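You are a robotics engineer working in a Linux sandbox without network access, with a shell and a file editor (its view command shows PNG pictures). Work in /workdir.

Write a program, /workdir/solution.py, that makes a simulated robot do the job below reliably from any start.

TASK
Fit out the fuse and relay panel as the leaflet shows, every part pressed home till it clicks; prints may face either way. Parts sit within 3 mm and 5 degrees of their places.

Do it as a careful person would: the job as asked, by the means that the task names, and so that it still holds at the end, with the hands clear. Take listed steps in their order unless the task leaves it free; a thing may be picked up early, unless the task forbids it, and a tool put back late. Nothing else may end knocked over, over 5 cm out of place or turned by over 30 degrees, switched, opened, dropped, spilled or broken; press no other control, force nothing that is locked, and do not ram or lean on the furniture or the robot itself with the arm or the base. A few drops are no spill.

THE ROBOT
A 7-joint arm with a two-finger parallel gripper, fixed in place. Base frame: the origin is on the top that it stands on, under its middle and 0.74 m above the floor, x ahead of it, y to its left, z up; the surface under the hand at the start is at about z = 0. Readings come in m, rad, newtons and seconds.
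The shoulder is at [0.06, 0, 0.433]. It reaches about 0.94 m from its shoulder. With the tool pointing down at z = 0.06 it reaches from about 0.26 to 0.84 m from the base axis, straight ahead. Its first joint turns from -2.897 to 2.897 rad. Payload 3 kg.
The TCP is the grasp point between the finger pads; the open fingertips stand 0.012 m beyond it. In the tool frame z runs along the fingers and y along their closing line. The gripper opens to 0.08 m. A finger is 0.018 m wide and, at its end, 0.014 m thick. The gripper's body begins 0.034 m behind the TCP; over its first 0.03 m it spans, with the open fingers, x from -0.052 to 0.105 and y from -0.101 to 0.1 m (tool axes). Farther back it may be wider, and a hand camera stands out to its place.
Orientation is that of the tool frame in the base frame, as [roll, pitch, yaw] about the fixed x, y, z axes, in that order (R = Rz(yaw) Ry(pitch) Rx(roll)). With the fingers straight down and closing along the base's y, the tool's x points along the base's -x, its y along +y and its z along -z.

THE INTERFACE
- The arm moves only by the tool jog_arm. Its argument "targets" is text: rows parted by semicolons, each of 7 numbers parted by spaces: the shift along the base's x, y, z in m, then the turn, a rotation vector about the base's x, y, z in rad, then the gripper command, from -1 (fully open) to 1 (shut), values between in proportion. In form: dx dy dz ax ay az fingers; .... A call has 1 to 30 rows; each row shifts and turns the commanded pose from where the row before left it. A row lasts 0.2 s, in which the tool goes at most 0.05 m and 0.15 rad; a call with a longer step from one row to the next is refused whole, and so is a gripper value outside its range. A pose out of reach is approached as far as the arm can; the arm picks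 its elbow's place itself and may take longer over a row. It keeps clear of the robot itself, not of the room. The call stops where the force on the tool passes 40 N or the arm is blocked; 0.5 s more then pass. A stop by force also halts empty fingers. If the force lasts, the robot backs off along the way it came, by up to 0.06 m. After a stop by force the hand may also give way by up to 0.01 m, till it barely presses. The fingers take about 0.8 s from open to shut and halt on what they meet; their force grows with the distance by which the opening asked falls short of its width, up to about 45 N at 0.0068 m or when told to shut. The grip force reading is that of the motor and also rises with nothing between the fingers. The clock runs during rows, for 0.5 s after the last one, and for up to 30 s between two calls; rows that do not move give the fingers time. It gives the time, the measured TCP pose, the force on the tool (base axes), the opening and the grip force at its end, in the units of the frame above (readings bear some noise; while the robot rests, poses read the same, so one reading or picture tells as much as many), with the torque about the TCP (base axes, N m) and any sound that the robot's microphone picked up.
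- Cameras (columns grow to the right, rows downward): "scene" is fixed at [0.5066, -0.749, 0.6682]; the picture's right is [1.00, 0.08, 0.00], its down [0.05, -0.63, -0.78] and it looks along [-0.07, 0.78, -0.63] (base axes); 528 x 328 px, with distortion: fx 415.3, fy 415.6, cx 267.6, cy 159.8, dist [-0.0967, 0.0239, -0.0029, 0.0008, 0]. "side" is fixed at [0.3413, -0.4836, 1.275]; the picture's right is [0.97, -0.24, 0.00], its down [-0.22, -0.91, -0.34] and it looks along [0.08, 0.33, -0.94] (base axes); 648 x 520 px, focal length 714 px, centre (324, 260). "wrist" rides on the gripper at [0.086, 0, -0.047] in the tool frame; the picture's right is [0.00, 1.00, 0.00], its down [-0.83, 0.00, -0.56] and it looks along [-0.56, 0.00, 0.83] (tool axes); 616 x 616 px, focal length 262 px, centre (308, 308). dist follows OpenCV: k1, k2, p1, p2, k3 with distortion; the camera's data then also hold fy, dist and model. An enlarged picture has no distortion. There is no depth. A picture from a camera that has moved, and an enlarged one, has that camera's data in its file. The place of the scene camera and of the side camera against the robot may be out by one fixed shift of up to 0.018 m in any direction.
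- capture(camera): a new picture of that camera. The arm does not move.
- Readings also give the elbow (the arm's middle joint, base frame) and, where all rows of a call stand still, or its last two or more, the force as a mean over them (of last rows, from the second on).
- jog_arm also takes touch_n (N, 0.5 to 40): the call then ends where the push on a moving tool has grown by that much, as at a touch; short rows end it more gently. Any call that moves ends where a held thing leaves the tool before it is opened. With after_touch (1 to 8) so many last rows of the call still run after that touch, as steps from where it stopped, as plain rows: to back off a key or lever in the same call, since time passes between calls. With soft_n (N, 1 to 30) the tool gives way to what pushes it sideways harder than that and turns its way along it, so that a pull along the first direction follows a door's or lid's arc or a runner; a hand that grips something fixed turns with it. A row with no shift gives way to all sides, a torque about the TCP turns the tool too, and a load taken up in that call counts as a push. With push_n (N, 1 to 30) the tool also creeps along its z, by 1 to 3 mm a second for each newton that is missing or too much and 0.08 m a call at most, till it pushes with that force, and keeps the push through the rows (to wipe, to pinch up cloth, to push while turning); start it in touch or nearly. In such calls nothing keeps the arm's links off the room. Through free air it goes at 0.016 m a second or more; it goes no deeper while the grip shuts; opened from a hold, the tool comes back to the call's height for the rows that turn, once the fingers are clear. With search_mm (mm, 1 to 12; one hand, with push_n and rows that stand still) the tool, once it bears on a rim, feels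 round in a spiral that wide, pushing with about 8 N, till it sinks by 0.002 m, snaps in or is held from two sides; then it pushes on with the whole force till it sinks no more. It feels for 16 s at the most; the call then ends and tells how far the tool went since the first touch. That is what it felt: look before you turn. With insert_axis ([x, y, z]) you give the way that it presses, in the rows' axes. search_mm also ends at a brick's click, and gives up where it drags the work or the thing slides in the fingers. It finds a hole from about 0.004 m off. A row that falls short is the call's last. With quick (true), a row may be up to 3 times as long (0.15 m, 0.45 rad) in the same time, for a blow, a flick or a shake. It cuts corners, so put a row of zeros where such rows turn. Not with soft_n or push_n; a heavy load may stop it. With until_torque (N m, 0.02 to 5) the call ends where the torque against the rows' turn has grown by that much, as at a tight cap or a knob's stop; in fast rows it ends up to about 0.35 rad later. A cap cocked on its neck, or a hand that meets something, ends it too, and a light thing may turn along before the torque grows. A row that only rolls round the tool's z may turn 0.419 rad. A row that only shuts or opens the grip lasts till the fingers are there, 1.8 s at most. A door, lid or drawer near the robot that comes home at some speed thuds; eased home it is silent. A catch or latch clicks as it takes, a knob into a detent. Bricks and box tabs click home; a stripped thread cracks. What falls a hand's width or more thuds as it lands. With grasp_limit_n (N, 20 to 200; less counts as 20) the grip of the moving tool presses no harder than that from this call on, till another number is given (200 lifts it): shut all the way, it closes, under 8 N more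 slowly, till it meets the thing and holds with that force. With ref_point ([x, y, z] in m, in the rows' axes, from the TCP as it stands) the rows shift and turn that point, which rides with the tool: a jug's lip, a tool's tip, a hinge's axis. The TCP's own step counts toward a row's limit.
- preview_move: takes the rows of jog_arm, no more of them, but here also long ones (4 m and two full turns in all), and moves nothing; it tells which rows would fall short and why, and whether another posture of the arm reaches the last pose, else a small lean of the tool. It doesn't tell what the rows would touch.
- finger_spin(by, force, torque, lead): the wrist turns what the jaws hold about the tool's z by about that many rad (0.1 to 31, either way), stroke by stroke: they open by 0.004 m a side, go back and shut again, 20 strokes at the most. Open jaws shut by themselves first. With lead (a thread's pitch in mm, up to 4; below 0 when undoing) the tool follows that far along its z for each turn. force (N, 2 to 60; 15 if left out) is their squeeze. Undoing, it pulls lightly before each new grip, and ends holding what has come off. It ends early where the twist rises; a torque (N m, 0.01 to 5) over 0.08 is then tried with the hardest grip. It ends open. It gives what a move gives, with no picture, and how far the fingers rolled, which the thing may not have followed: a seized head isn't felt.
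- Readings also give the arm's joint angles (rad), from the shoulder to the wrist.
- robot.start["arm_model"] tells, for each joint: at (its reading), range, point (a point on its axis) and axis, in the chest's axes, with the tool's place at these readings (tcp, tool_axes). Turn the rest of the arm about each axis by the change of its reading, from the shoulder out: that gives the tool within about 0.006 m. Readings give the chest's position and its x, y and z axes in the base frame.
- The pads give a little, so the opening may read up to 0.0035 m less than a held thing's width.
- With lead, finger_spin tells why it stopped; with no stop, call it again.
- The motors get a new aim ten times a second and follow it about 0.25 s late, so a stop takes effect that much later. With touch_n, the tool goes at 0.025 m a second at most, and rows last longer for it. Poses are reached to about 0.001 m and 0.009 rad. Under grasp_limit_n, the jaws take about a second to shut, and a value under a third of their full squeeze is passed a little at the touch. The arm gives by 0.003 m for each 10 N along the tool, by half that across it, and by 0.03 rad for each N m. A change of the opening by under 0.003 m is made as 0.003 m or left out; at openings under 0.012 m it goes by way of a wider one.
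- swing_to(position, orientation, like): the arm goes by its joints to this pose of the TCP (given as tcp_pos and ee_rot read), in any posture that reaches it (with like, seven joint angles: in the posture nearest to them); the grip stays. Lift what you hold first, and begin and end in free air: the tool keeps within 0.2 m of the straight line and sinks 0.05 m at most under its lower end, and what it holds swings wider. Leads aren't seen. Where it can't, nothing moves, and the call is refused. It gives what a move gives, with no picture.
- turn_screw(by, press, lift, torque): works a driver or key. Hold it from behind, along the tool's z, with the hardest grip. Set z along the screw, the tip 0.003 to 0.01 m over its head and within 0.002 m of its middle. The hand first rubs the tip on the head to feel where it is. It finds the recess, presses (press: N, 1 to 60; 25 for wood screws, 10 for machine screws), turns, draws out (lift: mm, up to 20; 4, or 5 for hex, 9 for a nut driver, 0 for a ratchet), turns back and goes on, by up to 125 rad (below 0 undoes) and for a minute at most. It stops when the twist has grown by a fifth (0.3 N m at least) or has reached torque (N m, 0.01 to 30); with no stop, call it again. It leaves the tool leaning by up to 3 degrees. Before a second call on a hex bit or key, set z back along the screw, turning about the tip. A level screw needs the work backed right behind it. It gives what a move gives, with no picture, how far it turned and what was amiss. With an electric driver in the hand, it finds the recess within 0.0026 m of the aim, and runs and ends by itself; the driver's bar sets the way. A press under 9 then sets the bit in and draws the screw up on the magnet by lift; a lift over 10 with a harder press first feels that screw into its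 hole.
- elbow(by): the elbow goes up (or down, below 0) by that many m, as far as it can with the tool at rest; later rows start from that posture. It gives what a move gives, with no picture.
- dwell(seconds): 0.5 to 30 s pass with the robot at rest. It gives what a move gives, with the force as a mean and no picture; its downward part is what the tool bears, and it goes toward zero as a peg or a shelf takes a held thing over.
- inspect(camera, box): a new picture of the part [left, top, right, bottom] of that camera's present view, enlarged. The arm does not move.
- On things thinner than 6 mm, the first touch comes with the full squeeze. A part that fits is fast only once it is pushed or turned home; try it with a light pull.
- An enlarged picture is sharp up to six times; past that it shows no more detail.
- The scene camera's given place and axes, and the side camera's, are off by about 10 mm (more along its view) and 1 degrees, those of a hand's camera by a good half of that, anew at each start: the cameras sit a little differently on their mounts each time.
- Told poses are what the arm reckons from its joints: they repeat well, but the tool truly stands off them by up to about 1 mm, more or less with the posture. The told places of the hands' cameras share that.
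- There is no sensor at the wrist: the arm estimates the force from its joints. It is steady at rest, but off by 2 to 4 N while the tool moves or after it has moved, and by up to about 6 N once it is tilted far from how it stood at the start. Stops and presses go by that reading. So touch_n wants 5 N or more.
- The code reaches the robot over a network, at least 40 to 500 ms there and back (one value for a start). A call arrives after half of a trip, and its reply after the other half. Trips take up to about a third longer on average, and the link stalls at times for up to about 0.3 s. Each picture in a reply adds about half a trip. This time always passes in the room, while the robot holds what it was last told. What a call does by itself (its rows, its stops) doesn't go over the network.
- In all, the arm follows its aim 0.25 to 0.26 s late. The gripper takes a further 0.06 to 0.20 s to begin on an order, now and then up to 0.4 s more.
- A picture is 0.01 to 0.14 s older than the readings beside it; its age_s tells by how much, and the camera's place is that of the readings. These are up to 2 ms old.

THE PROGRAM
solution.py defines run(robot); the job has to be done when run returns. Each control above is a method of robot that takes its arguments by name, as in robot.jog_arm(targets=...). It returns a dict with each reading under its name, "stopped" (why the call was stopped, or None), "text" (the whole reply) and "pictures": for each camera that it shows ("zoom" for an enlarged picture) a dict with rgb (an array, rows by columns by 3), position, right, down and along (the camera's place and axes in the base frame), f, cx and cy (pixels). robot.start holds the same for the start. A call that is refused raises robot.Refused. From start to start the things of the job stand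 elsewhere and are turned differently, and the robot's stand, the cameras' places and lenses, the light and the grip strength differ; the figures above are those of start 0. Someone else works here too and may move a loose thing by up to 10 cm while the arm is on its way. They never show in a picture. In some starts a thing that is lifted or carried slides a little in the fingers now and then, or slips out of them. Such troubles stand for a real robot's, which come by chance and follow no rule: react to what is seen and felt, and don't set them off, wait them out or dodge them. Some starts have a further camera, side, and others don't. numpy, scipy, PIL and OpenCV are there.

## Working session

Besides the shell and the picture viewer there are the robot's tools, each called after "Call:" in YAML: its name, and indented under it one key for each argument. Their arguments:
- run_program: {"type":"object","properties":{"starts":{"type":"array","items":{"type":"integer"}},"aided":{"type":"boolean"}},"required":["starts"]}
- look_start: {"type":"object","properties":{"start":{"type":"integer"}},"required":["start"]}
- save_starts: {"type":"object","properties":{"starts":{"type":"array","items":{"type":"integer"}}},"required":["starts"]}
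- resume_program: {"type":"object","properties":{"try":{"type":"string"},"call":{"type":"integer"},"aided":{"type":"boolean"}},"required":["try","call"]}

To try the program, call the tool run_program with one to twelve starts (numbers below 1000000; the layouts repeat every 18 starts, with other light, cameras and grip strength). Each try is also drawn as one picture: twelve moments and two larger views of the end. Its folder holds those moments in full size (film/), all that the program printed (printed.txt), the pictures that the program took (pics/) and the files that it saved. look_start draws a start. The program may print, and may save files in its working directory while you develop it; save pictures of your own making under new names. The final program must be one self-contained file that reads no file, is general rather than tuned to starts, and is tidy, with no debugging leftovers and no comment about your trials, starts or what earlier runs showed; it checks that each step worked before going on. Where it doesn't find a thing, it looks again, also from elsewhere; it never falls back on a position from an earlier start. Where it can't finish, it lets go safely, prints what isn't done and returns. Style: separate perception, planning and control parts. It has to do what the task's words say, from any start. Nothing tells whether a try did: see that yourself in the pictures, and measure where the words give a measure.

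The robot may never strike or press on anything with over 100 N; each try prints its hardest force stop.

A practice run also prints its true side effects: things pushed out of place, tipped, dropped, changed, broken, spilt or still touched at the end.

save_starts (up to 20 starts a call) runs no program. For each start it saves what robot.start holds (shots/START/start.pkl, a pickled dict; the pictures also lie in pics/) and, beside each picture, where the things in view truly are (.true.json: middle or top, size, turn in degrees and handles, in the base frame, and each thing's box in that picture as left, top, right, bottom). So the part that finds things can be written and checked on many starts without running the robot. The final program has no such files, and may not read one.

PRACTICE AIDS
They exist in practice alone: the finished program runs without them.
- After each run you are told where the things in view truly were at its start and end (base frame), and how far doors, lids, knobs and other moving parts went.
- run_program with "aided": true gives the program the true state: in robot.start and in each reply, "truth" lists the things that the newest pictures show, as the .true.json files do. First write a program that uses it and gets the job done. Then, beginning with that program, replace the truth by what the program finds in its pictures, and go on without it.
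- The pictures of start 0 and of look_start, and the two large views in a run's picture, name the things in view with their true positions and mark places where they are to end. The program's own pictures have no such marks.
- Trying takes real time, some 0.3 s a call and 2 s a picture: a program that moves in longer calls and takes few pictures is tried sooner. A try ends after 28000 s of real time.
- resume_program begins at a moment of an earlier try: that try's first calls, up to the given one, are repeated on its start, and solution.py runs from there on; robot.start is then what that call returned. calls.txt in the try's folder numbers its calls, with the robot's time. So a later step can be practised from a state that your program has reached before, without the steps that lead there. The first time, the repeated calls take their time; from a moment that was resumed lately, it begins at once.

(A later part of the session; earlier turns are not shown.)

```bash
cd /workdir/dev; cat src/36_survey.py src/40_bench.py src/50_arm.py src/55_views.py
```

```text
# ======================================================================================
# Perception: the survey of the bench
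# ======================================================================================

FAINT = 0.04
LEVEL = (0.05, 0.05, 0.001, 0.002, 0.002, 0.2)


def table_tone(views, panel):
    seen = [tones.reshape(-1, 3) for _, tones in level_tones(views, Grid(panel @ pose(-Y * 0.08), 0.4, 0.2, 0.005))]
    return np.nanmedian(np.concatenate(seen), axis=0)


def find_leaflet(views, panel, table):
    """The leaflet stands behind the panel: a wide stretch without the table's hue."""
    grid = Grid(panel @ pose((0, 0.22, 0)), 0.5, 0.14, 0.004)
    paper = level_evidence(views, grid, Strangeness(table))[..., 2]

    def pattern(x, y):
        return [region((np.abs(x) < 0.2) & (y > 0) & (y < 0.03))
                - region((np.abs(x) < 0.2) & (y < 0) & (y > -0.03))
                - 0.5 * region((np.abs(np.abs(x) - 0.24) < 0.02) & (np.abs(y - 0.01) < 0.01))]

    frame, score = best_match(grid, [paper], pattern, 0.27, np.arange(-30, 31, 2) * DEG)
    if score < 0.3:
        return None
    return fit_pose(PAGE, Strangeness(table), frame, views, Boxes(), (0.025, 0.012, 0.005), LEVEL)[1]


def holder_contrast(board, frame, views, grey):
    """By how much more edges show on a board's holders than between them."""
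    grid = Grid(frame @ pose(Z * board.size[2]), 0.08, 0.065, 0.0015)
    edges = norm(level_evidence(views, grid, grey)[..., :2], axis=2)
    away = board.solid[1:].at(frame).distances(grid.points).min(axis=2)
    return edges[away < 0.001].mean() - edges[away > 0.005].mean()


def find_boards(views, panel, table):
    """The poses of the two boards that the parts came on."""
    grey = Likeness(GREY, table)
    fits = []
    for _, rough in face_matches(BOARDS[0].size, grey, views, panel, (0.45, 0.32), 0.008, 0.004, 6):
        rough[2, 3] = panel[2, 3]
        if norm(rough[:2, 3] - panel[:2, 3]) > 0.12:
            for (n, board), yaw in itertools.product(enumerate(BOARDS), (0, np.pi)):
                score, frame = fit_pose(board, grey, rough @ turn(Z * yaw), views, Boxes(), (0.01, 0.004), LEVEL)
                fits.append((score + holder_contrast(board, frame, views, grey), frame, n))
    boards = {}
    for score, frame, n in sorted(fits, key=lambda fit: -fit[0]):
        if score > 0.4 and n not in boards and all(norm(frame[:2, 3] - at[:2, 3]) > 0.12 for at in boards.values()):
            boards[n] = frame
    return boards


def hue_spots(kind, likeness, views, zone, halves, count):
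    """The middles of the most marked patches of a part's hue and size."""
    grid = Grid(pose(Z * (0.6 * kind.shape.size.min() + 0.004)) @ zone, *halves, 0.002)
    total = np.zeros(grid.points.shape[:2] + (2,), np.float32)
    for window, tones in level_tones(views, grid):
        hue = likeness(tones)
        total[window] += np.dstack([np.nan_to_num(hue), np.isfinite(hue)])
    hue, size = total[..., 0] / np.maximum(total[..., 1], 1), kind.shape.size.max() / grid.step
    patches = blur(hue, 0.22 * size) - blur(hue, 0.7 * size)
    peaks = np.argwhere((patches == ndimage.maximum_filter(patches, int(size))) & (patches > 0.02))
    peaks = peaks[np.argsort(-patches[tuple(peaks.T)])][:count]
    return grid.place(peaks[:, ::-1]) * [1, 1, 0] + Z * zone[2, 3]


def candidates(kind, table, views, zone, halves, fixtures):
    """Poses within a zone at which a part may lie, best first, with their scores."""
    shape, likeness = kind.shape, Likeness(kind.hue, table)
    step = np.clip(shape.size.max() / 15, 1.0 * MM, 2.2 * MM)
    floors = zone[2, 3] + np.array([0, 0.008])
    if likeness.vivid or shape is FUSE:
        reach = [0.008 + 0.2 * shape.size.max()] * 2
        rough = [pair for spot in hue_spots(kind, likeness, views, zone, halves, 4 if likeness.vivid else 20)
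                 for pair in rough_poses(shape, likeness, views, pose(spot), reach, floors, step, 2)]
    else:
        rough = rough_poses(shape, likeness, views, zone, halves, floors, step, 25)
    rough = [(score, frame) for score, frame in sorted(rough, key=lambda pair: -pair[0])
             if fixtures.clearance(shape.body, frame[None])[0] > -0.0085 and not likeness.rules_out(shape, frame, views)]
    fits = []
    for score, frame in rough[:8 if likeness.vivid else 16]:
        fit, frame = best(fit_pose(shape, likeness, moved(shape, frame, [0, 0, 0, *spin]), views, fixtures.grown(-MM),
                                   (6 * MM, 3 * MM)) for spin in reversals(shape, frame))
        afloat = np.clip(min(underside(shape, frame), fixtures.clearance(shape.solid, frame[None])[0]), 0, 1)
        fits.append((fit * score / (1 + (afloat / 0.01) ** 2), frame))
    return sorted(fits, key=lambda fit: -fit[0])


def assign(options):
    """For each kind one of its scored poses, or none: the likeliest choice in which no two overlap."""
    beam = [(1.0, {})]
    for kind, fits in sorted(options.items(), key=lambda item: -item[0].shape.size.prod()):
        frames, grown = np.array([frame for _, frame in fits]).reshape(-1, 4, 4), []
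        for total, chosen in beam:
            taken = sum((other.shape.body.at(frame) for other, (_, frame) in chosen.items()), Boxes())
            free = np.flatnonzero(taken.clearance(kind.shape.body, frames) > -2.5 * MM)
            grown += [(total * fits[n][0], {**chosen, kind: fits[n]}) for n in free[:3]] + [(total * FAINT, chosen)]
        beam = sorted(grown, key=lambda state: -state[0])[:40]
    return beam[0][1]


def pinpoint(kind, table, views, guess, ground, floor, blockers):
    """The best fit of a part in close pictures of the place where it is thought to lie."""
    shape, likeness = kind.shape, Likeness(kind.hue, table)
    step = np.clip(shape.size.max() / 25, 0.7 * MM, 2 * MM)
    rough = rough_poses(shape, likeness, views, pose(middle(shape, guess)), [0.016] * 2,
                        floor + np.array([0, 0.008]), step, 2)
    score, frame = locate(shape, likeness, [guess] + [frame for _, frame in rough[:3]], views, blockers, ground)
    return (0 if likeness.rules_out(shape, frame, views) else score), frame


def settled(kind, table, views, fit, floors, blockers):
    """The pose of a fitted part: flat on one of the floors, if that explains the pictures about as well."""
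    shape, (score, frame) = kind.shape, fit
    frame = squared(shape, frame)
    flat = laid(shape, frame, min(floors, key=lambda floor: abs(floor - underside(shape, frame))))
    tilt = norm(difference(flat, frame)[1])
    if tilt > 10 * DEG or abs(middle(shape, flat)[2] - middle(shape, frame)[2]) > 3 * MM:
        return frame
    flat_score, refitted = refit(kind, table, views, flat, blockers, (2 * MM, 1.2 * MM, 1.2 * MM))
    if flat_score < 0.85 * score and tilt * norm(shape.size) > 2.6 * MM:
        return frame
    return laid(shape, refitted, underside(shape, flat))


def refit(kind, table, views, frame, blockers, reaches):
    """The fit of a part that may have shifted and turned on its floor."""
    up = np.abs(frame[2, :3])
    give = np.concatenate([(3 - 2.8 * up) * MM, 0.004 + 0.1 * up])
    return fit_pose(kind.shape, Likeness(kind.hue, table), frame, views, blockers, reaches, give)


def slide_in_hand(kind, table, view, local):
    """How far a part has shifted and turned between the fingers, in its own axes."""
    across, centre = np.abs(local[:3, 1]), pose(kind.shape.middle)
    give = np.concatenate([(3 - 2.9 * across) * MM, 0.004 + 0.12 * across])
    _, frame = fit_pose(kind.shape, Likeness(kind.hue, table), view.tool @ inv(local), [view], Boxes(),
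                        (5 * MM, 2.5 * MM, 1.2 * MM, 0.8 * MM), give)
    return difference(local @ inv(view.tool) @ frame @ centre, centre)
# ======================================================================================
# What is known of the bench
# ======================================================================================

class Bench:
    """Where things stand, in the base frame."""

    def __init__(self, panel):
        self.panel = panel
        self.table = None
        self.leaflet = None
        self.boards = {}
        self.parts = {}
        self.fitted = []
        self.shunned = []

    def cleared(self):
        """The same bench without the loose parts."""
        bench = copy.copy(self)
        bench.parts = {kind: self.parts[kind] for kind in self.fitted}
        return bench

    def place(self, x, y, z=0.0):
        return apply(self.panel, np.array([[x, y, z]]))[0]

    def home(self, kind):
        return self.panel @ kind.home

    def depth(self):
        """How far behind the panel the bench may be used: as far as the leaflet's prop."""
        return 0.3 if self.leaflet is None else apply(inv(self.panel), self.leaflet[None, :3, 3])[0, 1] + 0.19

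    def screens(self):
        """The things that stand high enough to hide parts."""
        return STAND + (Boxes() if self.leaflet is None else LEAFLET.at(self.leaflet))

    def fixtures(self):
        return sum((BOARDS[n].solid.at(frame) for n, frame in self.boards.items()), PANEL.at(self.panel))

    def loose(self, *without):
        return sum((kind.shape.solid.at(frame) for kind, frame in self.parts.items() if kind not in without), Boxes())

    def room(self):
        """The top, and what the arm keeps out of: the back, the space over it and the unsurveyed corners."""
        back = self.depth() / MM
        return Boxes.spanning((-2000, 2000, -2000, 2000, -100, 0), (-2000, 2000, back, 1000, 0, 1500),
                              (-2000, 2000, back - 150, 1000, 560, 1500),
                              (-2000, -445, 262, 1000, 0, 230), (445, 2000, 262, 1000, 0, 230)).at(self.panel)

    def obstacles(self, *without):
        return self.room() + self.screens() + self.fixtures() + self.loose(*without)
# ======================================================================================
# Planning: the arm
# ======================================================================================

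PALM = (Boxes.spanning((-21, 21, -102, 102, -60, -34), (-33, 33, -104, 104, -108, -42),
                       (-52, -20, -40, 40, -100, -45))
        + Boxes.spanning((-15, 15, -18, 18, -14, 14)).at(pose((0.091, 0, -0.0635)) @ turn(-Y * 34 * DEG))
        + Boxes.spanning((20, 85, -10, 10, -105, -62)))
STAND = Boxes.spanning((-200, 149, -135, 218, 66, 104), (-130, 110, -90, 150, 0, 66),
                       (-100, 105, -100, 100, 100, 240), (-20, 137, -75, 75, 100, 400))


def fingers(opening, shut_to=None):
    """The fingers at an opening, or all that they sweep as they close to shut_to."""
    outer, inner = opening / 2 / MM, (opening if shut_to is None else shut_to) / 2 / MM
    steps = ((9, 14.3, -6, 12), (9, 18.5, -13, -6), (10, 23, -20, -13), (11, 31, -34, -20))
    return Boxes.spanning(*[(-half, half, side * inner, side * (outer + thick), z0, z1)
                            for side in (-1, 1) for half, thick, z0, z1 in steps])


class Arm:
    """Kinematics of the arm, from the model that the robot gives of itself."""

    def __init__(self, start):
        model = start['arm_model']
        chest = pose(start['chest position'], np.transpose(start['chest axes']))
        self.rest = np.array(model['at'])
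        self.low, self.high = np.array(model['range']).T
        self.points = apply(chest, np.array(model['point']))
        self.axes = unit(np.array(model['axis']) @ chest[:3, :3].T)
        self.tool = chest @ pose(model['tcp'], Rotation.from_matrix(np.transpose(model['tool_axes'])).as_matrix())
        self.cross = np.cross(np.eye(3), self.axes[:, None])
        self.shoulder = self.points[1]
        elbow, wrist, flange = self.points[[3, 5, 6]]
        bend, fore, side, along = self.axes[3:]
        head = flange - along * ((flange - wrist) @ along)
        balls = [(2, elbow - bend * 0.05, 0.066), (3, elbow + bend * 0.05, 0.066),
                 (4, wrist - fore * 0.30, 0.06), (4, wrist - fore * 0.23, 0.06),
                 (4, wrist - fore * 0.17 + side * 0.045, 0.05), (4, wrist - fore * 0.12 + side * 0.08, 0.04),
                 (4, wrist - fore * 0.06 + side * 0.085, 0.045), (4, wrist + side * 0.07, 0.062),
                 (5, wrist, 0.06), (5, head - along * 0.035, 0.06), (5, head + along * 0.02, 0.058),
                 (6, head + along * 0.075, 0.058)]
        self.ball_links, self.ball_centres, self.ball_radii = map(np.array, zip(*balls))

    def links(self, joints):
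        """How each link has moved since the rest posture, for a stack of postures."""
        angle = (joints - self.rest)[..., None, None]
        spin = np.eye(3) + np.sin(angle) * self.cross + (1 - np.cos(angle)) * (self.cross @ self.cross)
        moves = pose(self.points - np.einsum('njab,jb->nja', spin, self.points), spin)
        for j in range(1, 7):
            moves[:, j] = moves[:, j - 1] @ moves[:, j]
        return moves

    def tools(self, joints):
        return self.links(np.atleast_2d(joints))[:, 6] @ self.tool

    def jacobians(self, joints):
        """The tool's poses, and how they change with the joints (turns weighted by a lever)."""
        moves = self.links(joints)
        tools = moves[:, 6] @ self.tool
        axes = np.einsum('njab,jb->nja', moves[..., :3, :3], self.axes)
        points = np.einsum('njab,jb->nja', moves[..., :3, :3], self.points) + moves[..., :3, 3]
        rows = np.concatenate([np.cross(axes, tools[:, None, :3, 3] - points), 0.25 * axes], axis=2)
        return tools, np.swapaxes(rows, 1, 2)

    def solve(self, goals, seeds, steps=12, swivel=None):
        """Postures near the seeds that put the tool at the goals, and which of them do."""
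        joints = np.array(seeds, float)
        for step in range(steps + 1):
            tools, jacobian = self.jacobians(joints)
            shift, spin = difference(goals, tools)
            error = np.concatenate([shift, 0.25 * spin], axis=1)
            if step == steps:
                break
            damping = 2e-5 + 0.1 * np.sum(error ** 2, axis=1)[:, None, None]
            wish = np.zeros_like(joints)
            if swivel is not None and step < steps - 6:
                wish[:, 2] = 0.3 * (swivel - joints[:, 2])
                wish += np.maximum(self.low + 0.35 - joints, 0) - np.maximum(joints - self.high + 0.35, 0)
                error -= np.einsum('nij,nj->ni', jacobian, wish)
            square = jacobian @ np.swapaxes(jacobian, 1, 2) + damping * np.eye(6)
            change = wish + np.einsum('nij,ni->nj', jacobian, np.linalg.solve(square, error[..., None])[..., 0])
            change *= 0.5 / np.maximum(np.abs(change).max(axis=1, keepdims=True), 0.5)
            joints = np.clip(joints + change, self.low + 0.04, self.high - 0.04)
        return joints, norm(error, axis=1) < 0.0005

    def postures(self, goals):
        """Several elbow-up postures for each goal: the goal's index and the joints."""
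        starts = ((0, 0, 0.5), (0.5, -1.3, 0.8), (-0.5, 1.3, 0.8), (0.3, 2.2, 0.7), (-0.3, -2.2, 0.7))
        index = np.repeat(np.arange(len(goals)), len(starts))
        wrists = goals[index, :3, 3] - 0.2 * goals[index, :3, 2] - self.shoulder
        reach = np.clip(norm(wrists[:, :2], axis=1), 0.3, 0.75)
        seeds = np.zeros((len(index), 7))
        seeds[:, [2, 4, 5]] = np.tile(starts, (len(goals), 1))
        seeds[:, 1], seeds[:, 3] = 2.4 * reach - 0.7, 3.7 - 3.2 * reach
        seeds[:, 0] = heading(wrists) - seeds[:, 2] * np.cos(seeds[:, 1])
        left = np.swapaxes(self.tools(seeds)[:, :3, :3], 1, 2) @ goals[index, :3, :3]
        middle = (self.low[6] + self.high[6]) / 2
        roll = np.arctan2(left[:, 1, 0] - left[:, 0, 1], left[:, 0, 0] + left[:, 1, 1])
        seeds[:, 6] = middle + wrapped(roll - middle)
        joints, reached = self.solve(goals[index], seeds, steps=26, swivel=seeds[:, 2].copy())
        return index[reached], joints[reached]

    def strain(self, joints):
        """How ill a posture is suited to fine moves."""
        slack = np.minimum(joints - self.low, self.high - joints)
        weakest = np.linalg.svd(self.jacobians(joints)[1], compute_uv=False)[:, -1]
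        return (np.sum(np.maximum(0.35 - slack, 0) ** 2, axis=1) * 30 + 0.4 * joints[:, 2] ** 2
                + 0.08 * joints[:, 4] ** 2 + np.maximum(0.07 - weakest, 0) * 30)

    def clearance(self, joints, obstacles):
        """The least gap between the obstacles and the links."""
        moves = self.links(joints)[:, self.ball_links]
        centres = np.einsum('nkab,kb->nka', moves[..., :3, :3], self.ball_centres) + moves[..., :3, 3]
        return (obstacles.distances(centres).min(axis=2) - self.ball_radii).min(axis=1)

    def route(self, start, goal, hand, obstacles):
        """Postures, a short way apart, that lead clear of the obstacles to the goal; or None."""
        def gaps(joints):
            return np.minimum(self.clearance(joints, obstacles), obstacles.clearance(hand, self.tools(joints)))

        def leg(a, b, spacing):
            return np.linspace(a, b, int(np.abs(b - a).max() / spacing) + 2)[1:]

        def clear(a, b):
            joints = leg(a, b, 0.04)
            tools = self.tools(joints)[:, :3, 3]
            wanted = [gap - 0.003 + 0.15 * norm(tools - end, axis=1) for gap, end in zip(end_gaps, ends)]
            return np.all(gaps(joints) >= np.minimum(np.minimum(*wanted), 0.025))

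        end_gaps, ends = gaps(np.array([start, goal])), self.tools([start, goal])[:, :3, 3]
        if clear(start, goal):
            return list(leg(start, goal, 1.0))
        chance = np.random.default_rng(0)
        for spread in (0.15, 0.3, 0.6, 1.0):
            share = chance.uniform(0.1, 0.9, (150, 1))
            vias = start + share * (goal - start) + chance.normal(0, spread, (150, 7))
            vias = np.clip(vias, self.low + 0.1, self.high - 0.1)
            vias = vias[gaps(vias) >= 0.025]
            for via in vias[np.argsort(norm(vias - start, axis=1) + norm(vias - goal, axis=1))][:30]:
                if clear(start, via) and clear(via, goal):
                    return list(leg(start, via, 1.0)) + list(leg(via, goal, 1.0))
        return None
# ======================================================================================
# Planning: postures and places to look from
# ======================================================================================

def best_posture(arm, goals, costs, hand, obstacles, joints_now, inertia=0.2, margin=0.02):
    """The cheapest goal that the arm reaches with room to spare: the goal and the joints."""
    free = np.flatnonzero(obstacles.clearance(hand, goals) >= margin)
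    free = free[np.argsort(costs[free])]
    for batch in np.array_split(free, len(free) // 80 + 1):
        if not len(batch):
            continue
        index, joints = arm.postures(goals[batch])
        if len(index):
            total = (costs[batch[index]] + 0.5 * arm.strain(joints) + inertia * norm(joints - joints_now, axis=1)
                     + np.where(arm.clearance(joints, obstacles) >= margin, 0, np.inf))
            if np.isfinite(total.min()):
                return goals[batch[index[total.argmin()]]], joints[total.argmin()]
    return None


def lookouts(place, toward, distance, mount, blockers, roll=None):
    """Tool poses from which the camera sees a place, clear of the fingers, and their costs.

    The wish is a camera at that distance in the direction toward, seen from the place.
    """
    goals, costs = [], []
    around = np.arange(8) * np.pi / 4
    leans = [(0, 0)] + [(lean * DEG, side) for lean in (12, 25, 40) for side in around]
    rolls = np.arange(12) * np.pi / 6
    aside = unit(np.cross(toward, X if abs(toward[0]) < 0.9 else Y))
    for lean, side in leans:
        ray = -Rotation.from_rotvec(lean * Rotation.from_rotvec(toward * side).apply(aside)).apply(toward)
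        screened = blockers.grown(0.008).block((place - ray * 0.04)[None], -ray[None])[0]
        ups = np.stack([np.cos(rolls), np.sin(rolls), 0 * rolls], axis=1)
        rights = unit(np.cross(ups, ray))
        axes = np.stack([rights, np.cross(ray, rights), np.broadcast_to(ray, rights.shape)], axis=2)
        for stretch in (1, 1.35):
            cameras = pose(place - ray * distance * stretch, axes) @ turn(-X * 17 * DEG)
            goals.append(cameras @ inv(mount))
            unwished = 0 * rolls if roll is None else 0.8 * np.abs(wrapped(rolls - roll))
            costs.append(3 * lean + 2 * (stretch - 1) + 4 * screened + unwished + 0.5 * (1 + goals[-1][:, 2, 2]))
    return np.concatenate(goals), np.concatenate(costs)
```

```bash
cd /workdir/dev; cat src/60_holds.py src/70_driver.py
```

```text
# ======================================================================================
# Planning: how to take a part and where to put it
# ======================================================================================

PAD_STEP = 0.75 * MM
PAD = np.array([(x + 0.5, 0, z + 0.5) for x in range(-12, 12) for z in range(-8, 16)]) * PAD_STEP
TIP_HEIGHTS = np.array([0.8, 1.6, 3, 4.5, 6, 9, 13, 19, 27]) * MM
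MARGIN = 0.6 * MM
LET_GO = 4 * MM
HOVER = 0.11


def lean_of(tool):
    return np.arctan2(norm(tool[:2, 2]), -tool[2, 2])


def hand_at_work(opening, shut_to=None):
    return PALM.grown(np.array([[3], [3], [0.8], [3], [3]]) * MM) + fingers(opening, shut_to)


def grasps(shape, frame, closing, lean, step, heights):
    """Tool poses in a part's frame that close along one of its axes, and the cost of each.

    The tool comes from above, with its tips at the heights over the part's underside,
    and leans so that its camera rises.
    """
    down = unit(-frame[2, :3] * (1 - np.abs(closing)))
    ahead = np.cross(closing, down)
    axes = np.transpose([ahead * np.cos(lean) - down * np.sin(lean), closing, down * np.cos(lean) + ahead * np.sin(lean)])
    corners = shape.corners - shape.middle
    reach, bottom = min((corners @ ahead).max(), 25 * MM) + 15 * MM, (corners @ down).max()
    depths = bottom - heights[heights < np.ptp(corners @ down)] - 9 * MM * abs(np.sin(lean)) - 12 * MM * np.cos(lean)
    places = (np.arange(-reach, reach, step)[:, None, None] * ahead + depths[:, None] * down).reshape(-1, 3) + shape.middle
    if closing[2]:
        places[:, 2] = (shape.corners[:, 2].min() + shape.corners[:, 2].max()) / 2
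    pads = places[:, None] + PAD @ axes.T
    centre, halves = shape.bearing(closing)
    bears = np.all((np.abs(pads - centre) < halves) | (closing != 0), axis=2)
    area = bears.sum(axis=1) * PAD_STEP ** 2
    lever = np.abs(np.sum((pads - shape.middle) @ ahead * bears, axis=1)) / np.maximum(bears.sum(axis=1), 1)
    enough = area >= (0.55 * 4 * halves[0] * halves[1] if closing[2] else 8 * MM ** 2)
    costs = 12 * MM / np.sqrt(area + 1e-9) + 25 * lever
    return pose(places[enough], axes), costs[enough]


def touches(shape, frame):
    """Tool poses that put the shut fingertips on a part's top, and the cost of each.

    Leaning fingers reach past the middle, so that the part does not tip as they draw it.
    """
    leans, yaws = np.meshgrid(np.array([0, 15, -15, 27, -27, 36, 42, 46, 50, 53]) * DEG, np.arange(0, 360, 6) * DEG)
    leans, yaws, centre = leans.reshape(-1, 1), yaws.reshape(-1, 1), middle(shape, frame)
    enter, leave = shape.body.at(frame).crossings(centre[None], Z[None])
    tips = (12 * Z - 9 * np.sign(leans) * X) * MM
    past = pose(X * np.sign(leans) * (0.35 * shape.size.min() + 1.2 * MM))
    tops = pose(centre + Z * leave[enter < leave].max()) @ turn(Z * yaws) @ past
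    return tops @ turn(X * np.pi) @ turn(Y * leans) @ pose(-tips), 0.7 * np.abs(leans[:, 0])


def path_lengths(free, start):
    """How far each free cell of a raster is from a start, in cells; those at the edge of the free room count double."""
    lengths, toll = np.full(free.shape, np.inf), ~ndimage.binary_erosion(free, np.ones((3, 3)))
    for _ in range(2 * len(free)):
        lengths[start] = 0
        onward = ndimage.grey_erosion(lengths, structure=-np.hypot(*np.mgrid[-1:2, -1:2]), mode='nearest') + toll
        lengths = np.where(free, np.minimum(lengths, onward), np.inf)
    return lengths


def descent(lengths, end):
    """The rows and columns of the shortest path back to the start, from the cell with a flat index."""
    padded, path = np.pad(lengths, 1, constant_values=np.inf), [np.array(np.unravel_index(end, lengths.shape))]
    while lengths[tuple(path[-1])] > 0:
        row, column = path[-1]
        around = padded[row:row + 3, column:column + 3] + 0.99 * np.hypot(*np.mgrid[-1:2, -1:2])
        path.append(path[-1] + np.unravel_index(around.argmin(), (3, 3)) - 1)


class Hold:
    """A grasp on a part: the tool's pose in the part's frame and where it takes it, and the part's goal."""

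    def __init__(self, local, tool, width, opening, goal, cost):
        self.local, self.tool, self.width, self.opening, self.goal, self.cost = local, tool, width, opening, goal, cost
        self.take = self.leave = self.rest = self.slide = self.held = None


class Approach:
    """A straight way to a pose of the tool, from a posture in free air."""

    def __init__(self, tool, hover, joints, cost):
        self.tool, self.hover, self.joints, self.cost = tool, hover, joints, cost
        self.back = unit(hover[:3, 3] - tool[:3, 3])


def approaches(arm, tools, hand, obstacles, joints_now, upright=False):
    """The best approach to each of the tool poses, or None: from above between the fingers, or else along them."""
    found = [None] * len(tools)
    index, joints = arm.postures(tools)
    above = unit(Z - tools[:, :3, 1] * tools[:, 2:3, 1])
    for extra, backs in ((0, above), (0.5, -tools[:, :3, 2]))[:1 if upright else 2]:
        way = pose(backs[:, None] * np.array([0, 0.1, 0.25, 0.45, 0.7, 1])[:, None] * HOVER) @ tools[:, None]
        gaps = obstacles.clearance(hand, way.reshape(-1, 4, 4)).reshape(len(tools), -1)
        free = ((gaps.min(axis=1) > 0) & (gaps[:, -1] > 0.008))[index]
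        if not free.any():
            continue
        lows = joints[free]
        highs, reached = arm.solve(way[index[free], -1], lows)
        reached &= np.minimum(arm.clearance(lows, obstacles), arm.clearance(highs, obstacles)) > 0.008
        costs = (extra + 0.5 * np.maximum(arm.strain(lows), arm.strain(highs))
                 + 0.1 * norm(highs - joints_now, axis=1) + 0.5 * np.maximum(np.abs(highs - lows).max(axis=1) - 0.5, 0))
        for n, high, cost in zip(index[free][reached], highs[reached], costs[reached]):
            if found[n] is None or cost < found[n].cost:
                found[n] = Approach(tools[n], way[n, -1], high, cost)
    return found


def lies_well(shape, frame):
    """Whether a part rests on a face from which it can be fitted."""
    up = frame[2, :3]
    return up[2] > 0.9 if shape is COVER else abs(up[1]) > 0.9 if shape is FUSE else abs(up[2]) < 0.1


def releases(shape, frame, closing, floor):
    """Poses at which a part may be let go, each with the pose in which it then lies well.

    One that stands on end is also let go past its tipping point.
    """
    rests_ = [laid(shape, frame @ turn(closing * quarter * np.pi / 2), floor) for quarter in (0, 1, -1)]
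    found = [(rest, rest) for rest in rests_ if lies_well(shape, rest)]
    upright = rests_[0]
    for axis in [] if lies_well(shape, upright) else np.concatenate([np.eye(3), -np.eye(3)]):
        fallen = laid(shape, upright @ turn(axis * np.pi / 2), floor)
        if lies_well(shape, fallen):
            tipping = np.arctan2(*(np.abs(one[2, :3]) @ shape.size for one in (fallen, upright)))
            for angle in tipping + np.array([5, 25]) * DEG:
                found.append((lowered(shape, upright @ turn(axis * angle), floor), fallen))
    return found


class Planner:
    """Finds holds that the hand and the arm have room for, both where a part lies and at its goal."""

    def __init__(self, arm, bench, joints):
        self.arm, self.bench, self.joints = arm, bench, joints

    def holds(self, kind, frame, as_if, closing, leans, heights, step, goals, here, there):
        """The best hold for each lean and goal; as_if is the pose that the part takes as the fingers close."""
        shape, found = kind.shape, []
        width = np.ptp(apply(frame, shape.corners) @ as_if[:3, :3] @ closing)
        here = here.near(frame[:3, 3], 0.2)
        for lean in np.array(leans) * DEG:
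            local, costs = grasps(shape, as_if, closing, lean, step, heights)
            if not len(local):
                continue
            wide, narrow = (here.clearance(hand_at_work(width + play, width), as_if @ local, 0.005) >= MARGIN
                            for play in (7 * MM, 4 * MM))
            costs = np.where(narrow & (shape.solid.clearance(PALM, local) > 3 * MM), costs + 0.4 * ~wide, np.inf)
            for goal in goals:
                if np.isfinite(costs.min()) and lean_of(goal @ local[0]) < 56 * DEG:
                    room = there.near(goal[:3, 3], 0.2).clearance(hand_at_work(width + LET_GO, width), goal @ local, 0.005)
                    total = np.where(room < MARGIN, np.inf, costs)
                    n = total.argmin()
                    if np.isfinite(total[n]):
                        opening = width + (7 * MM if wide[n] else 4 * MM)
                        found.append(Hold(local[n], as_if @ local[n], width, opening, goal, total[n]))
        return found

    def reachable(self, holds, here):
        """Those of the holds that the arm can take, cheapest first."""
        for opening in {hold.opening for hold in holds}:
            some = [hold for hold in holds if hold.opening == opening]
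            tools = np.array([hold.tool for hold in some])
            for hold, take in zip(some, approaches(self.arm, tools, hand_at_work(opening), here, self.joints)):
                hold.take = take
        for hold in holds:
            hold.cost += self.shyness(hold.tool)
        return sorted((hold for hold in holds if hold.take), key=lambda hold: hold.cost + hold.take.cost)

    def shyness(self, tool):
        """The cost of a tool's pose for being like those that have failed."""
        gaps = [difference(tool, failed) for failed in self.bench.shunned]
        return sum(1.5 * np.exp(-norm(shift) / 0.02 - norm(spin) / 0.6) for shift, spin in gaps)

    def fitting_holds(self, kind, frame, here):
        """Holds in which a part can be turned upright and started in its place."""
        shape, start, up = kind.shape, pose(Z * kind.proud) @ self.bench.home(kind), frame[2, :3]
        goals = [start @ turn(Z * yaw) for yaw in np.linspace(0, 2 * np.pi, 12 if shape is BUNG else 2, endpoint=False)]
        there = self.bench.obstacles(kind)
        if up[2] > 0.9:
            holds = [hold for closing in (Y, -Y) for hold in self.holds(
                kind, frame, frame, closing, (-15, 0, 15, 30, 45), TIP_HEIGHTS[3:], 5 * MM, goals, here, there)]
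            for hold in holds:
                hold.cost += 1.5 * lean_of(hold.local)
            return holds
        if not lies_well(shape, frame) or norm(difference(laid(shape, frame, 0), frame)[1]) > DEG:
            return []
        closing = np.cross(np.round(up), Z)
        return self.holds(kind, frame, frame, closing, (44, 47, 50, 52), TIP_HEIGHTS[:1], 0.5 * MM, goals, here, there)

    def fit(self, kind):
        """The best hold that takes a part to its place; or None."""
        here = self.bench.obstacles(kind)
        holds = self.reachable(self.fitting_holds(kind, self.bench.parts[kind], here), here)
        for hold in holds[:16]:
            hold.leave, = approaches(self.arm, (hold.goal @ hold.local)[None], hand_at_work(hold.width), here,
                                     hold.take.joints, upright=True)
        return min((hold for hold in holds if hold.leave), default=None,
                   key=lambda hold: hold.cost + hold.take.cost + hold.leave.cost)

    def moving_holds(self, kind, frame, here, skews):
        """Holds in which a part can be laid on a bare table; the fingers may turn it a little as they close."""
        shape, table = kind.shape, self.bench.room()[:1]
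        found = []
        for axis, skew in itertools.product(np.eye(3), skews):
            along = frame[:3, :3] @ axis
            if abs(along[2]) > 0.75 or np.ptp(shape.corners @ axis) > 0.07:
                continue
            slopes = {np.clip(np.arcsin(along[2]), -limit, limit).round(2) for limit in (25 * DEG, 10 * DEG, 0)}
            for slope, side in itertools.product(slopes, (1, -1)):
                wanted = turn(Z * (heading(along) + skew * DEG))[:3, :3] @ [np.cos(slope), 0, np.sin(slope)]
                twist = swing_between(axis, wanted @ frame[:3, :3])
                as_if = moved(shape, frame, [0, 0, 0, *twist])
                pairs = releases(shape, as_if, axis, self.bench.panel[2, 3] + MM)
                for hold in self.holds(kind, frame, as_if, side * axis, (-30, -15, 0, 15, 30, 42, 52), TIP_HEIGHTS, 2.5 * MM,
                                       [goal for goal, _ in pairs], here, table):
                    hold.rest = next(rest for goal, rest in pairs if goal is hold.goal)
                    hold.cost += (1.5 * axis[2] + 4 * norm(twist) + 0.7 * lean_of(hold.tool)
                                  + 0.7 * lean_of(hold.goal @ hold.local) + (hold.rest is not hold.goal))
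                    found.append(hold)
        return found

    def move(self, kind, skews):
        """The best hold that takes a part to a free spot from which it can be fitted; or None."""
        frame, here = self.bench.parts[kind], self.bench.obstacles(kind)
        for skew in skews:
            for hold in self.reachable(self.moving_holds(kind, frame, here, {-skew, skew}), here)[:6]:
                if self.choose_spot(kind, hold, here):
                    return hold
        return None

    def hindrances(self, kind):
        """The loose parts that keep the hand from a part."""
        bench, frame = self.bench, self.bench.parts[kind]
        fixed = bench.cleared().obstacles()
        for hold in self.reachable(self.moving_holds(kind, frame, fixed, (-15, 0, 15)), fixed)[:1]:
            way = pose(hold.take.back * np.arange(0, 0.05, 0.01)[:, None]) @ hold.tool
            return [other for other, at in bench.parts.items() if other is not kind and other not in bench.fitted
                    and other.shape.solid.at(at).clearance(hand_at_work(hold.opening, hold.width), way).min() < 2 * MM]
        return []

    def awkwardness(self, kind, shifts, here):
        """How hard a part would be to take after each of some level shifts."""
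        shape, frame = kind.shape, self.bench.parts[kind]
        floor, ends = underside(shape, frame), middle(shape, frame) * [1, 1, 0] + shifts
        holds = self.moving_holds(kind, laid(shape, frame, floor), Boxes(), (0,))
        free = [here.clearance(hand_at_work(hold.opening + 8 * MM), pose(shifts) @ hold.tool, MM) > 0 for hold in holds]
        reach = np.abs(norm(ends[:, :2] - self.arm.shoulder[:2], axis=1) - 0.47)
        outside = norm(np.maximum(np.abs(apply(inv(self.bench.panel), ends)[:, :2]) - [0.38, 0.24], 0), axis=1)
        return (3 / (0.5 + np.sqrt(np.sum(free, axis=0))) + 15 * np.maximum(reach - 0.22, 0) + 30 * outside
                + 100 * here.distances(ends + Z * (floor - MM)).min(axis=1))

    def drag(self, kind):
        """The best way to slide a part under the shut fingertips to where it is easier to take; or None."""
        frame, here, hand = self.bench.parts[kind], self.bench.obstacles(kind), hand_at_work(0)
        tools, costs = touches(kind.shape, frame)
        gaps = here.clearance(hand, tools, 4 * MM)
        holds = self.reachable([Hold(inv(frame) @ tool, tool, 0, 0, None, cost - 200 * gap)
                                for tool, cost, gap in zip(tools, costs, gaps) if gap > MARGIN], here)
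        grid = Grid(np.eye(4), 0.3, 0.3, 0.01)
        shifts, start = grid.points.reshape(-1, 3), grid.points[..., 0].size // 2
        room = here.clearance(kind.shape.solid, pose(shifts + Z * 2 * MM) @ frame, 1.5 * MM)
        free = room > room[start] - 0.5 * MM
        awkward = np.full(len(shifts), np.inf)
        awkward[free] = self.awkwardness(kind, shifts[free], here)
        for hold in holds[:4] + holds[4::len(holds) // 12 + 1]:
            passable = free & (here.clearance(hand, pose(shifts) @ hold.tool, MM) > MARGIN)
            lengths = path_lengths(passable.reshape(grid.points.shape[:2]), tuple(grid.middle))
            totals = awkward + 3 * grid.step * lengths.ravel()
            if totals.min() > totals[start] - 0.1:
                continue
            hold.slide = grid.place(descent(lengths, totals.argmin())[::-1, ::-1])
            way = pose(hold.slide) @ hold.tool
            joints, reached = self.arm.solve(way, np.tile(hold.take.joints, (len(way), 1)))
            if reached.all() and self.arm.clearance(joints, here).min() > 0.008:
                hold.leave, = approaches(self.arm, way[-1:], hand, here, joints[-1])
                hold.rest = pose(hold.slide[-1]) @ frame
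                if hold.leave:
                    return hold
        return None

    def choose_spot(self, kind, hold, here):
        """Puts the goal of a hold where there is room to set the part down and to take it again."""
        shape, bench = kind.shape, self.bench
        goal, rest = (pose(-middle(shape, frame) * [1, 1, 0]) @ frame for frame in (hold.goal, hold.rest))
        rest = pose(-Z * MM) @ rest
        again = Planner(self.arm, bench.cleared(), self.joints).fitting_holds(kind, rest, bench.room()[:1])
        if not again:
            return False
        again = min(again, key=lambda other: other.cost)
        places = np.array([bench.place(x, y) * [1, 1, 0] for x in np.arange(-0.3, 0.31, 0.05) for y in np.arange(-0.28, -0.1, 0.04)])
        spots = (pose(places)[:, None] @ turn(Z * np.arange(8)[:, None] * np.pi / 4)).reshape(-1, 4, 4)
        things = here[1:]
        hands = [(hand_at_work(hold.opening), spots @ goal @ hold.local), (hand_at_work(again.opening), spots @ again.tool)]
        room = np.min([things.clearance(shape.solid, spots @ rest) - 0.015] + [things.clearance(*hand) for hand in hands], axis=0)
        wrists = hands[1][1][:, :3, 3] - 0.2 * hands[1][1][:, :3, 2]
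        costs = (8 * np.abs(norm(wrists[:, :2] - self.arm.shoulder[:2], axis=1) - 0.42)
                 + norm(spots[:, :2, 3] - hold.tool[:2, 3], axis=1)
                 + 0.3 * norm(difference(hands[0][1], hold.tool)[1], axis=1)
                 + 0.5 * norm(unit(hands[1][1][:, :2, 2] + 1e-9) - unit(spots[:, :2, 3]), axis=1)
                 + 12 * np.maximum(-0.18 - apply(inv(bench.panel), spots[:, :3, 3])[:, 1], 0))
        order = [n for n in np.argsort(costs) if room[n] > 0.01][:40]
        if not order:
            return False
        downs, ups = (approaches(self.arm, tools[order], hand, here, hold.take.joints, upright=True) for hand, tools in hands)
        options = [(costs[n] + down.cost + up.cost, n, down) for n, down, up in zip(order, downs, ups) if down and up]
        if options:
            _, n, hold.leave = min(options)
            hold.goal, hold.rest = spots[n] @ goal, spots[n] @ rest
        return bool(options)

    def press(self, kind):
        """The approach of the shut fingertips to the top of a part that is home; or None."""
        top = self.bench.home(kind) @ pose(Z * (kind.shape.corners[:, 2].max() + 13.5 * MM))
        tools = top @ turn(Z * np.arange(4)[:, None] * np.pi / 2) @ turn(X * np.pi)
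        ways = approaches(self.arm, tools, hand_at_work(0), self.bench.obstacles(kind), self.joints, upright=True)
        way = min(filter(None, ways), key=lambda one: one.cost, default=None)
        if way:
            way.tool = pose(-Z * 1.5 * MM) @ way.tool
        return way
# ======================================================================================
# Control: the robot's calls
# ======================================================================================

class Trouble(Exception):
    """A step did not work out."""


class Driver:
    """Moves the robot and keeps its latest readings."""

    def __init__(self, robot):
        self.robot = robot
        self.mount = Mount()
        self.command = -1.0
        self.clicks = 0
        self.note(robot.start)
        self.aim = self.tool
        self.mount.note(self.tool, View(robot.start['pictures']['wrist']).told)

    def note(self, reply):
        self.reply = reply
        self.tool = pose(reply['tcp_pos'], Rotation.from_euler('xyz', reply['ee_rot']).as_matrix())
        self.joints = np.array(reply['joint angles'])
        self.force = np.array(reply['ft_force'])
        self.opening = reply['grip_width']
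        heard = [line for line in reply['text'].splitlines() if line.startswith('heard')]
        self.clicks += any('snap' in line or 'click' in line for line in heard)

    def swing(self, goal, joints):
        """Go by the joints to a pose; tells whether the arm took the order."""
        angles = Rotation.from_matrix(goal[:3, :3]).as_euler('xyz')
        try:
            self.note(self.robot.swing_to(position=goal[:3, 3].tolist(), orientation=angles.tolist(),
                                          like=joints.tolist()))
        except self.robot.Refused:
            return False
        if not self.settle(goal):
            raise Trouble('a swing was stopped')
        return True

    def follow(self, *legs, **options):
        """Go straight from goal to goal, each given with its longest step a row; tells whether the tool got there."""
        rows, start = [], self.aim
        for goal, step in legs:
            shift, spin = difference(goal, start)
            count = int(np.ceil(max(norm(shift) / step, norm(spin) / 0.1, 1)))
            rows += [' '.join(f'{value:.6f}' for value in (*shift / count, *spin / count, self.command))] * count
            start = goal
        for done in range(0, len(rows), 30):
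            self.note(self.robot.jog_arm(targets=';'.join(rows[done:done + 30]), **options))
            if self.reply['stopped']:
                break
        return self.settle(start)

    def glide(self, goal, step=0.025, **options):
        return self.follow((goal, step), **options)

    def feel(self, near, goal, force):
        """Go to a pose near a goal and creep on; tells whether the tool met that force on the way."""
        return not self.follow((near, 5 * MM), (goal, 1.2 * MM), touch_n=force)

    def touch(self, near, goal):
        """Feel for a light touch; an early one is tried again, since the force reading wavers as the arm sets off."""
        met = self.feel(near, goal, 6)
        return self.feel(near, goal, 8) if met and self.tool[2, 3] > near[2, 3] - 2 * MM else met

    def withdraw(self, way):
        """Back out along an approach, slowly at first; go on after a stop."""
        for _ in range(2):
            if self.follow((pose(way.back * 0.015) @ self.aim, 5 * MM), (way.hover, 0.025)):
                return

    def search(self, millimetres):
        """Bear down lightly and feel round in a spiral until the tool sinks."""
        self.note(self.robot.jog_arm(targets=f'0 0 0 0 0 0 {self.command}', push_n=10, search_mm=millimetres,
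                                     insert_axis=[0, 0, -1]))
        self.aim = self.tool

    def settle(self, goal):
        arrived = not self.reply['stopped'] and 'out of reach' not in self.reply['text']
        self.aim = goal if arrived else self.tool
        return arrived

    def grip(self, opening, limit=200):
        command = float(np.clip(1 - opening / 0.04, -1, 1))
        if command != self.command:
            self.command = command
            self.glide(self.aim, grasp_limit_n=limit)

    def look(self):
        return self.wrist_view(self.robot.capture(camera='wrist')['pictures']['wrist'])

    def zoom(self, place, radius):
        """An enlarged picture of a ball round a place."""
        whole = View(self.robot.start['pictures']['wrist'], self.mount)
        whole.told = self.tool @ self.mount.told()
        size = len(whole.rgb)
        local = apply(inv(whole.frame), place[None])[0]
        half = np.clip(whole.focal[0] * radius * norm(local) / local[2] ** 2, size / 12, size / 2)
        column, row = np.clip(whole.project(place), half, size - half)
        box = [int(column - half), int(row - half), int(column - half) + int(2 * half), int(row - half) + int(2 * half)]
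        return self.wrist_view(self.robot.inspect(camera='wrist', box=box)['pictures']['zoom'])

    def wrist_view(self, picture):
        view = View(picture, self.mount)
        self.mount.note(self.tool, view.told)
        view.tool, view.opening = view.told @ inv(self.mount.told()), self.opening
        return view
```

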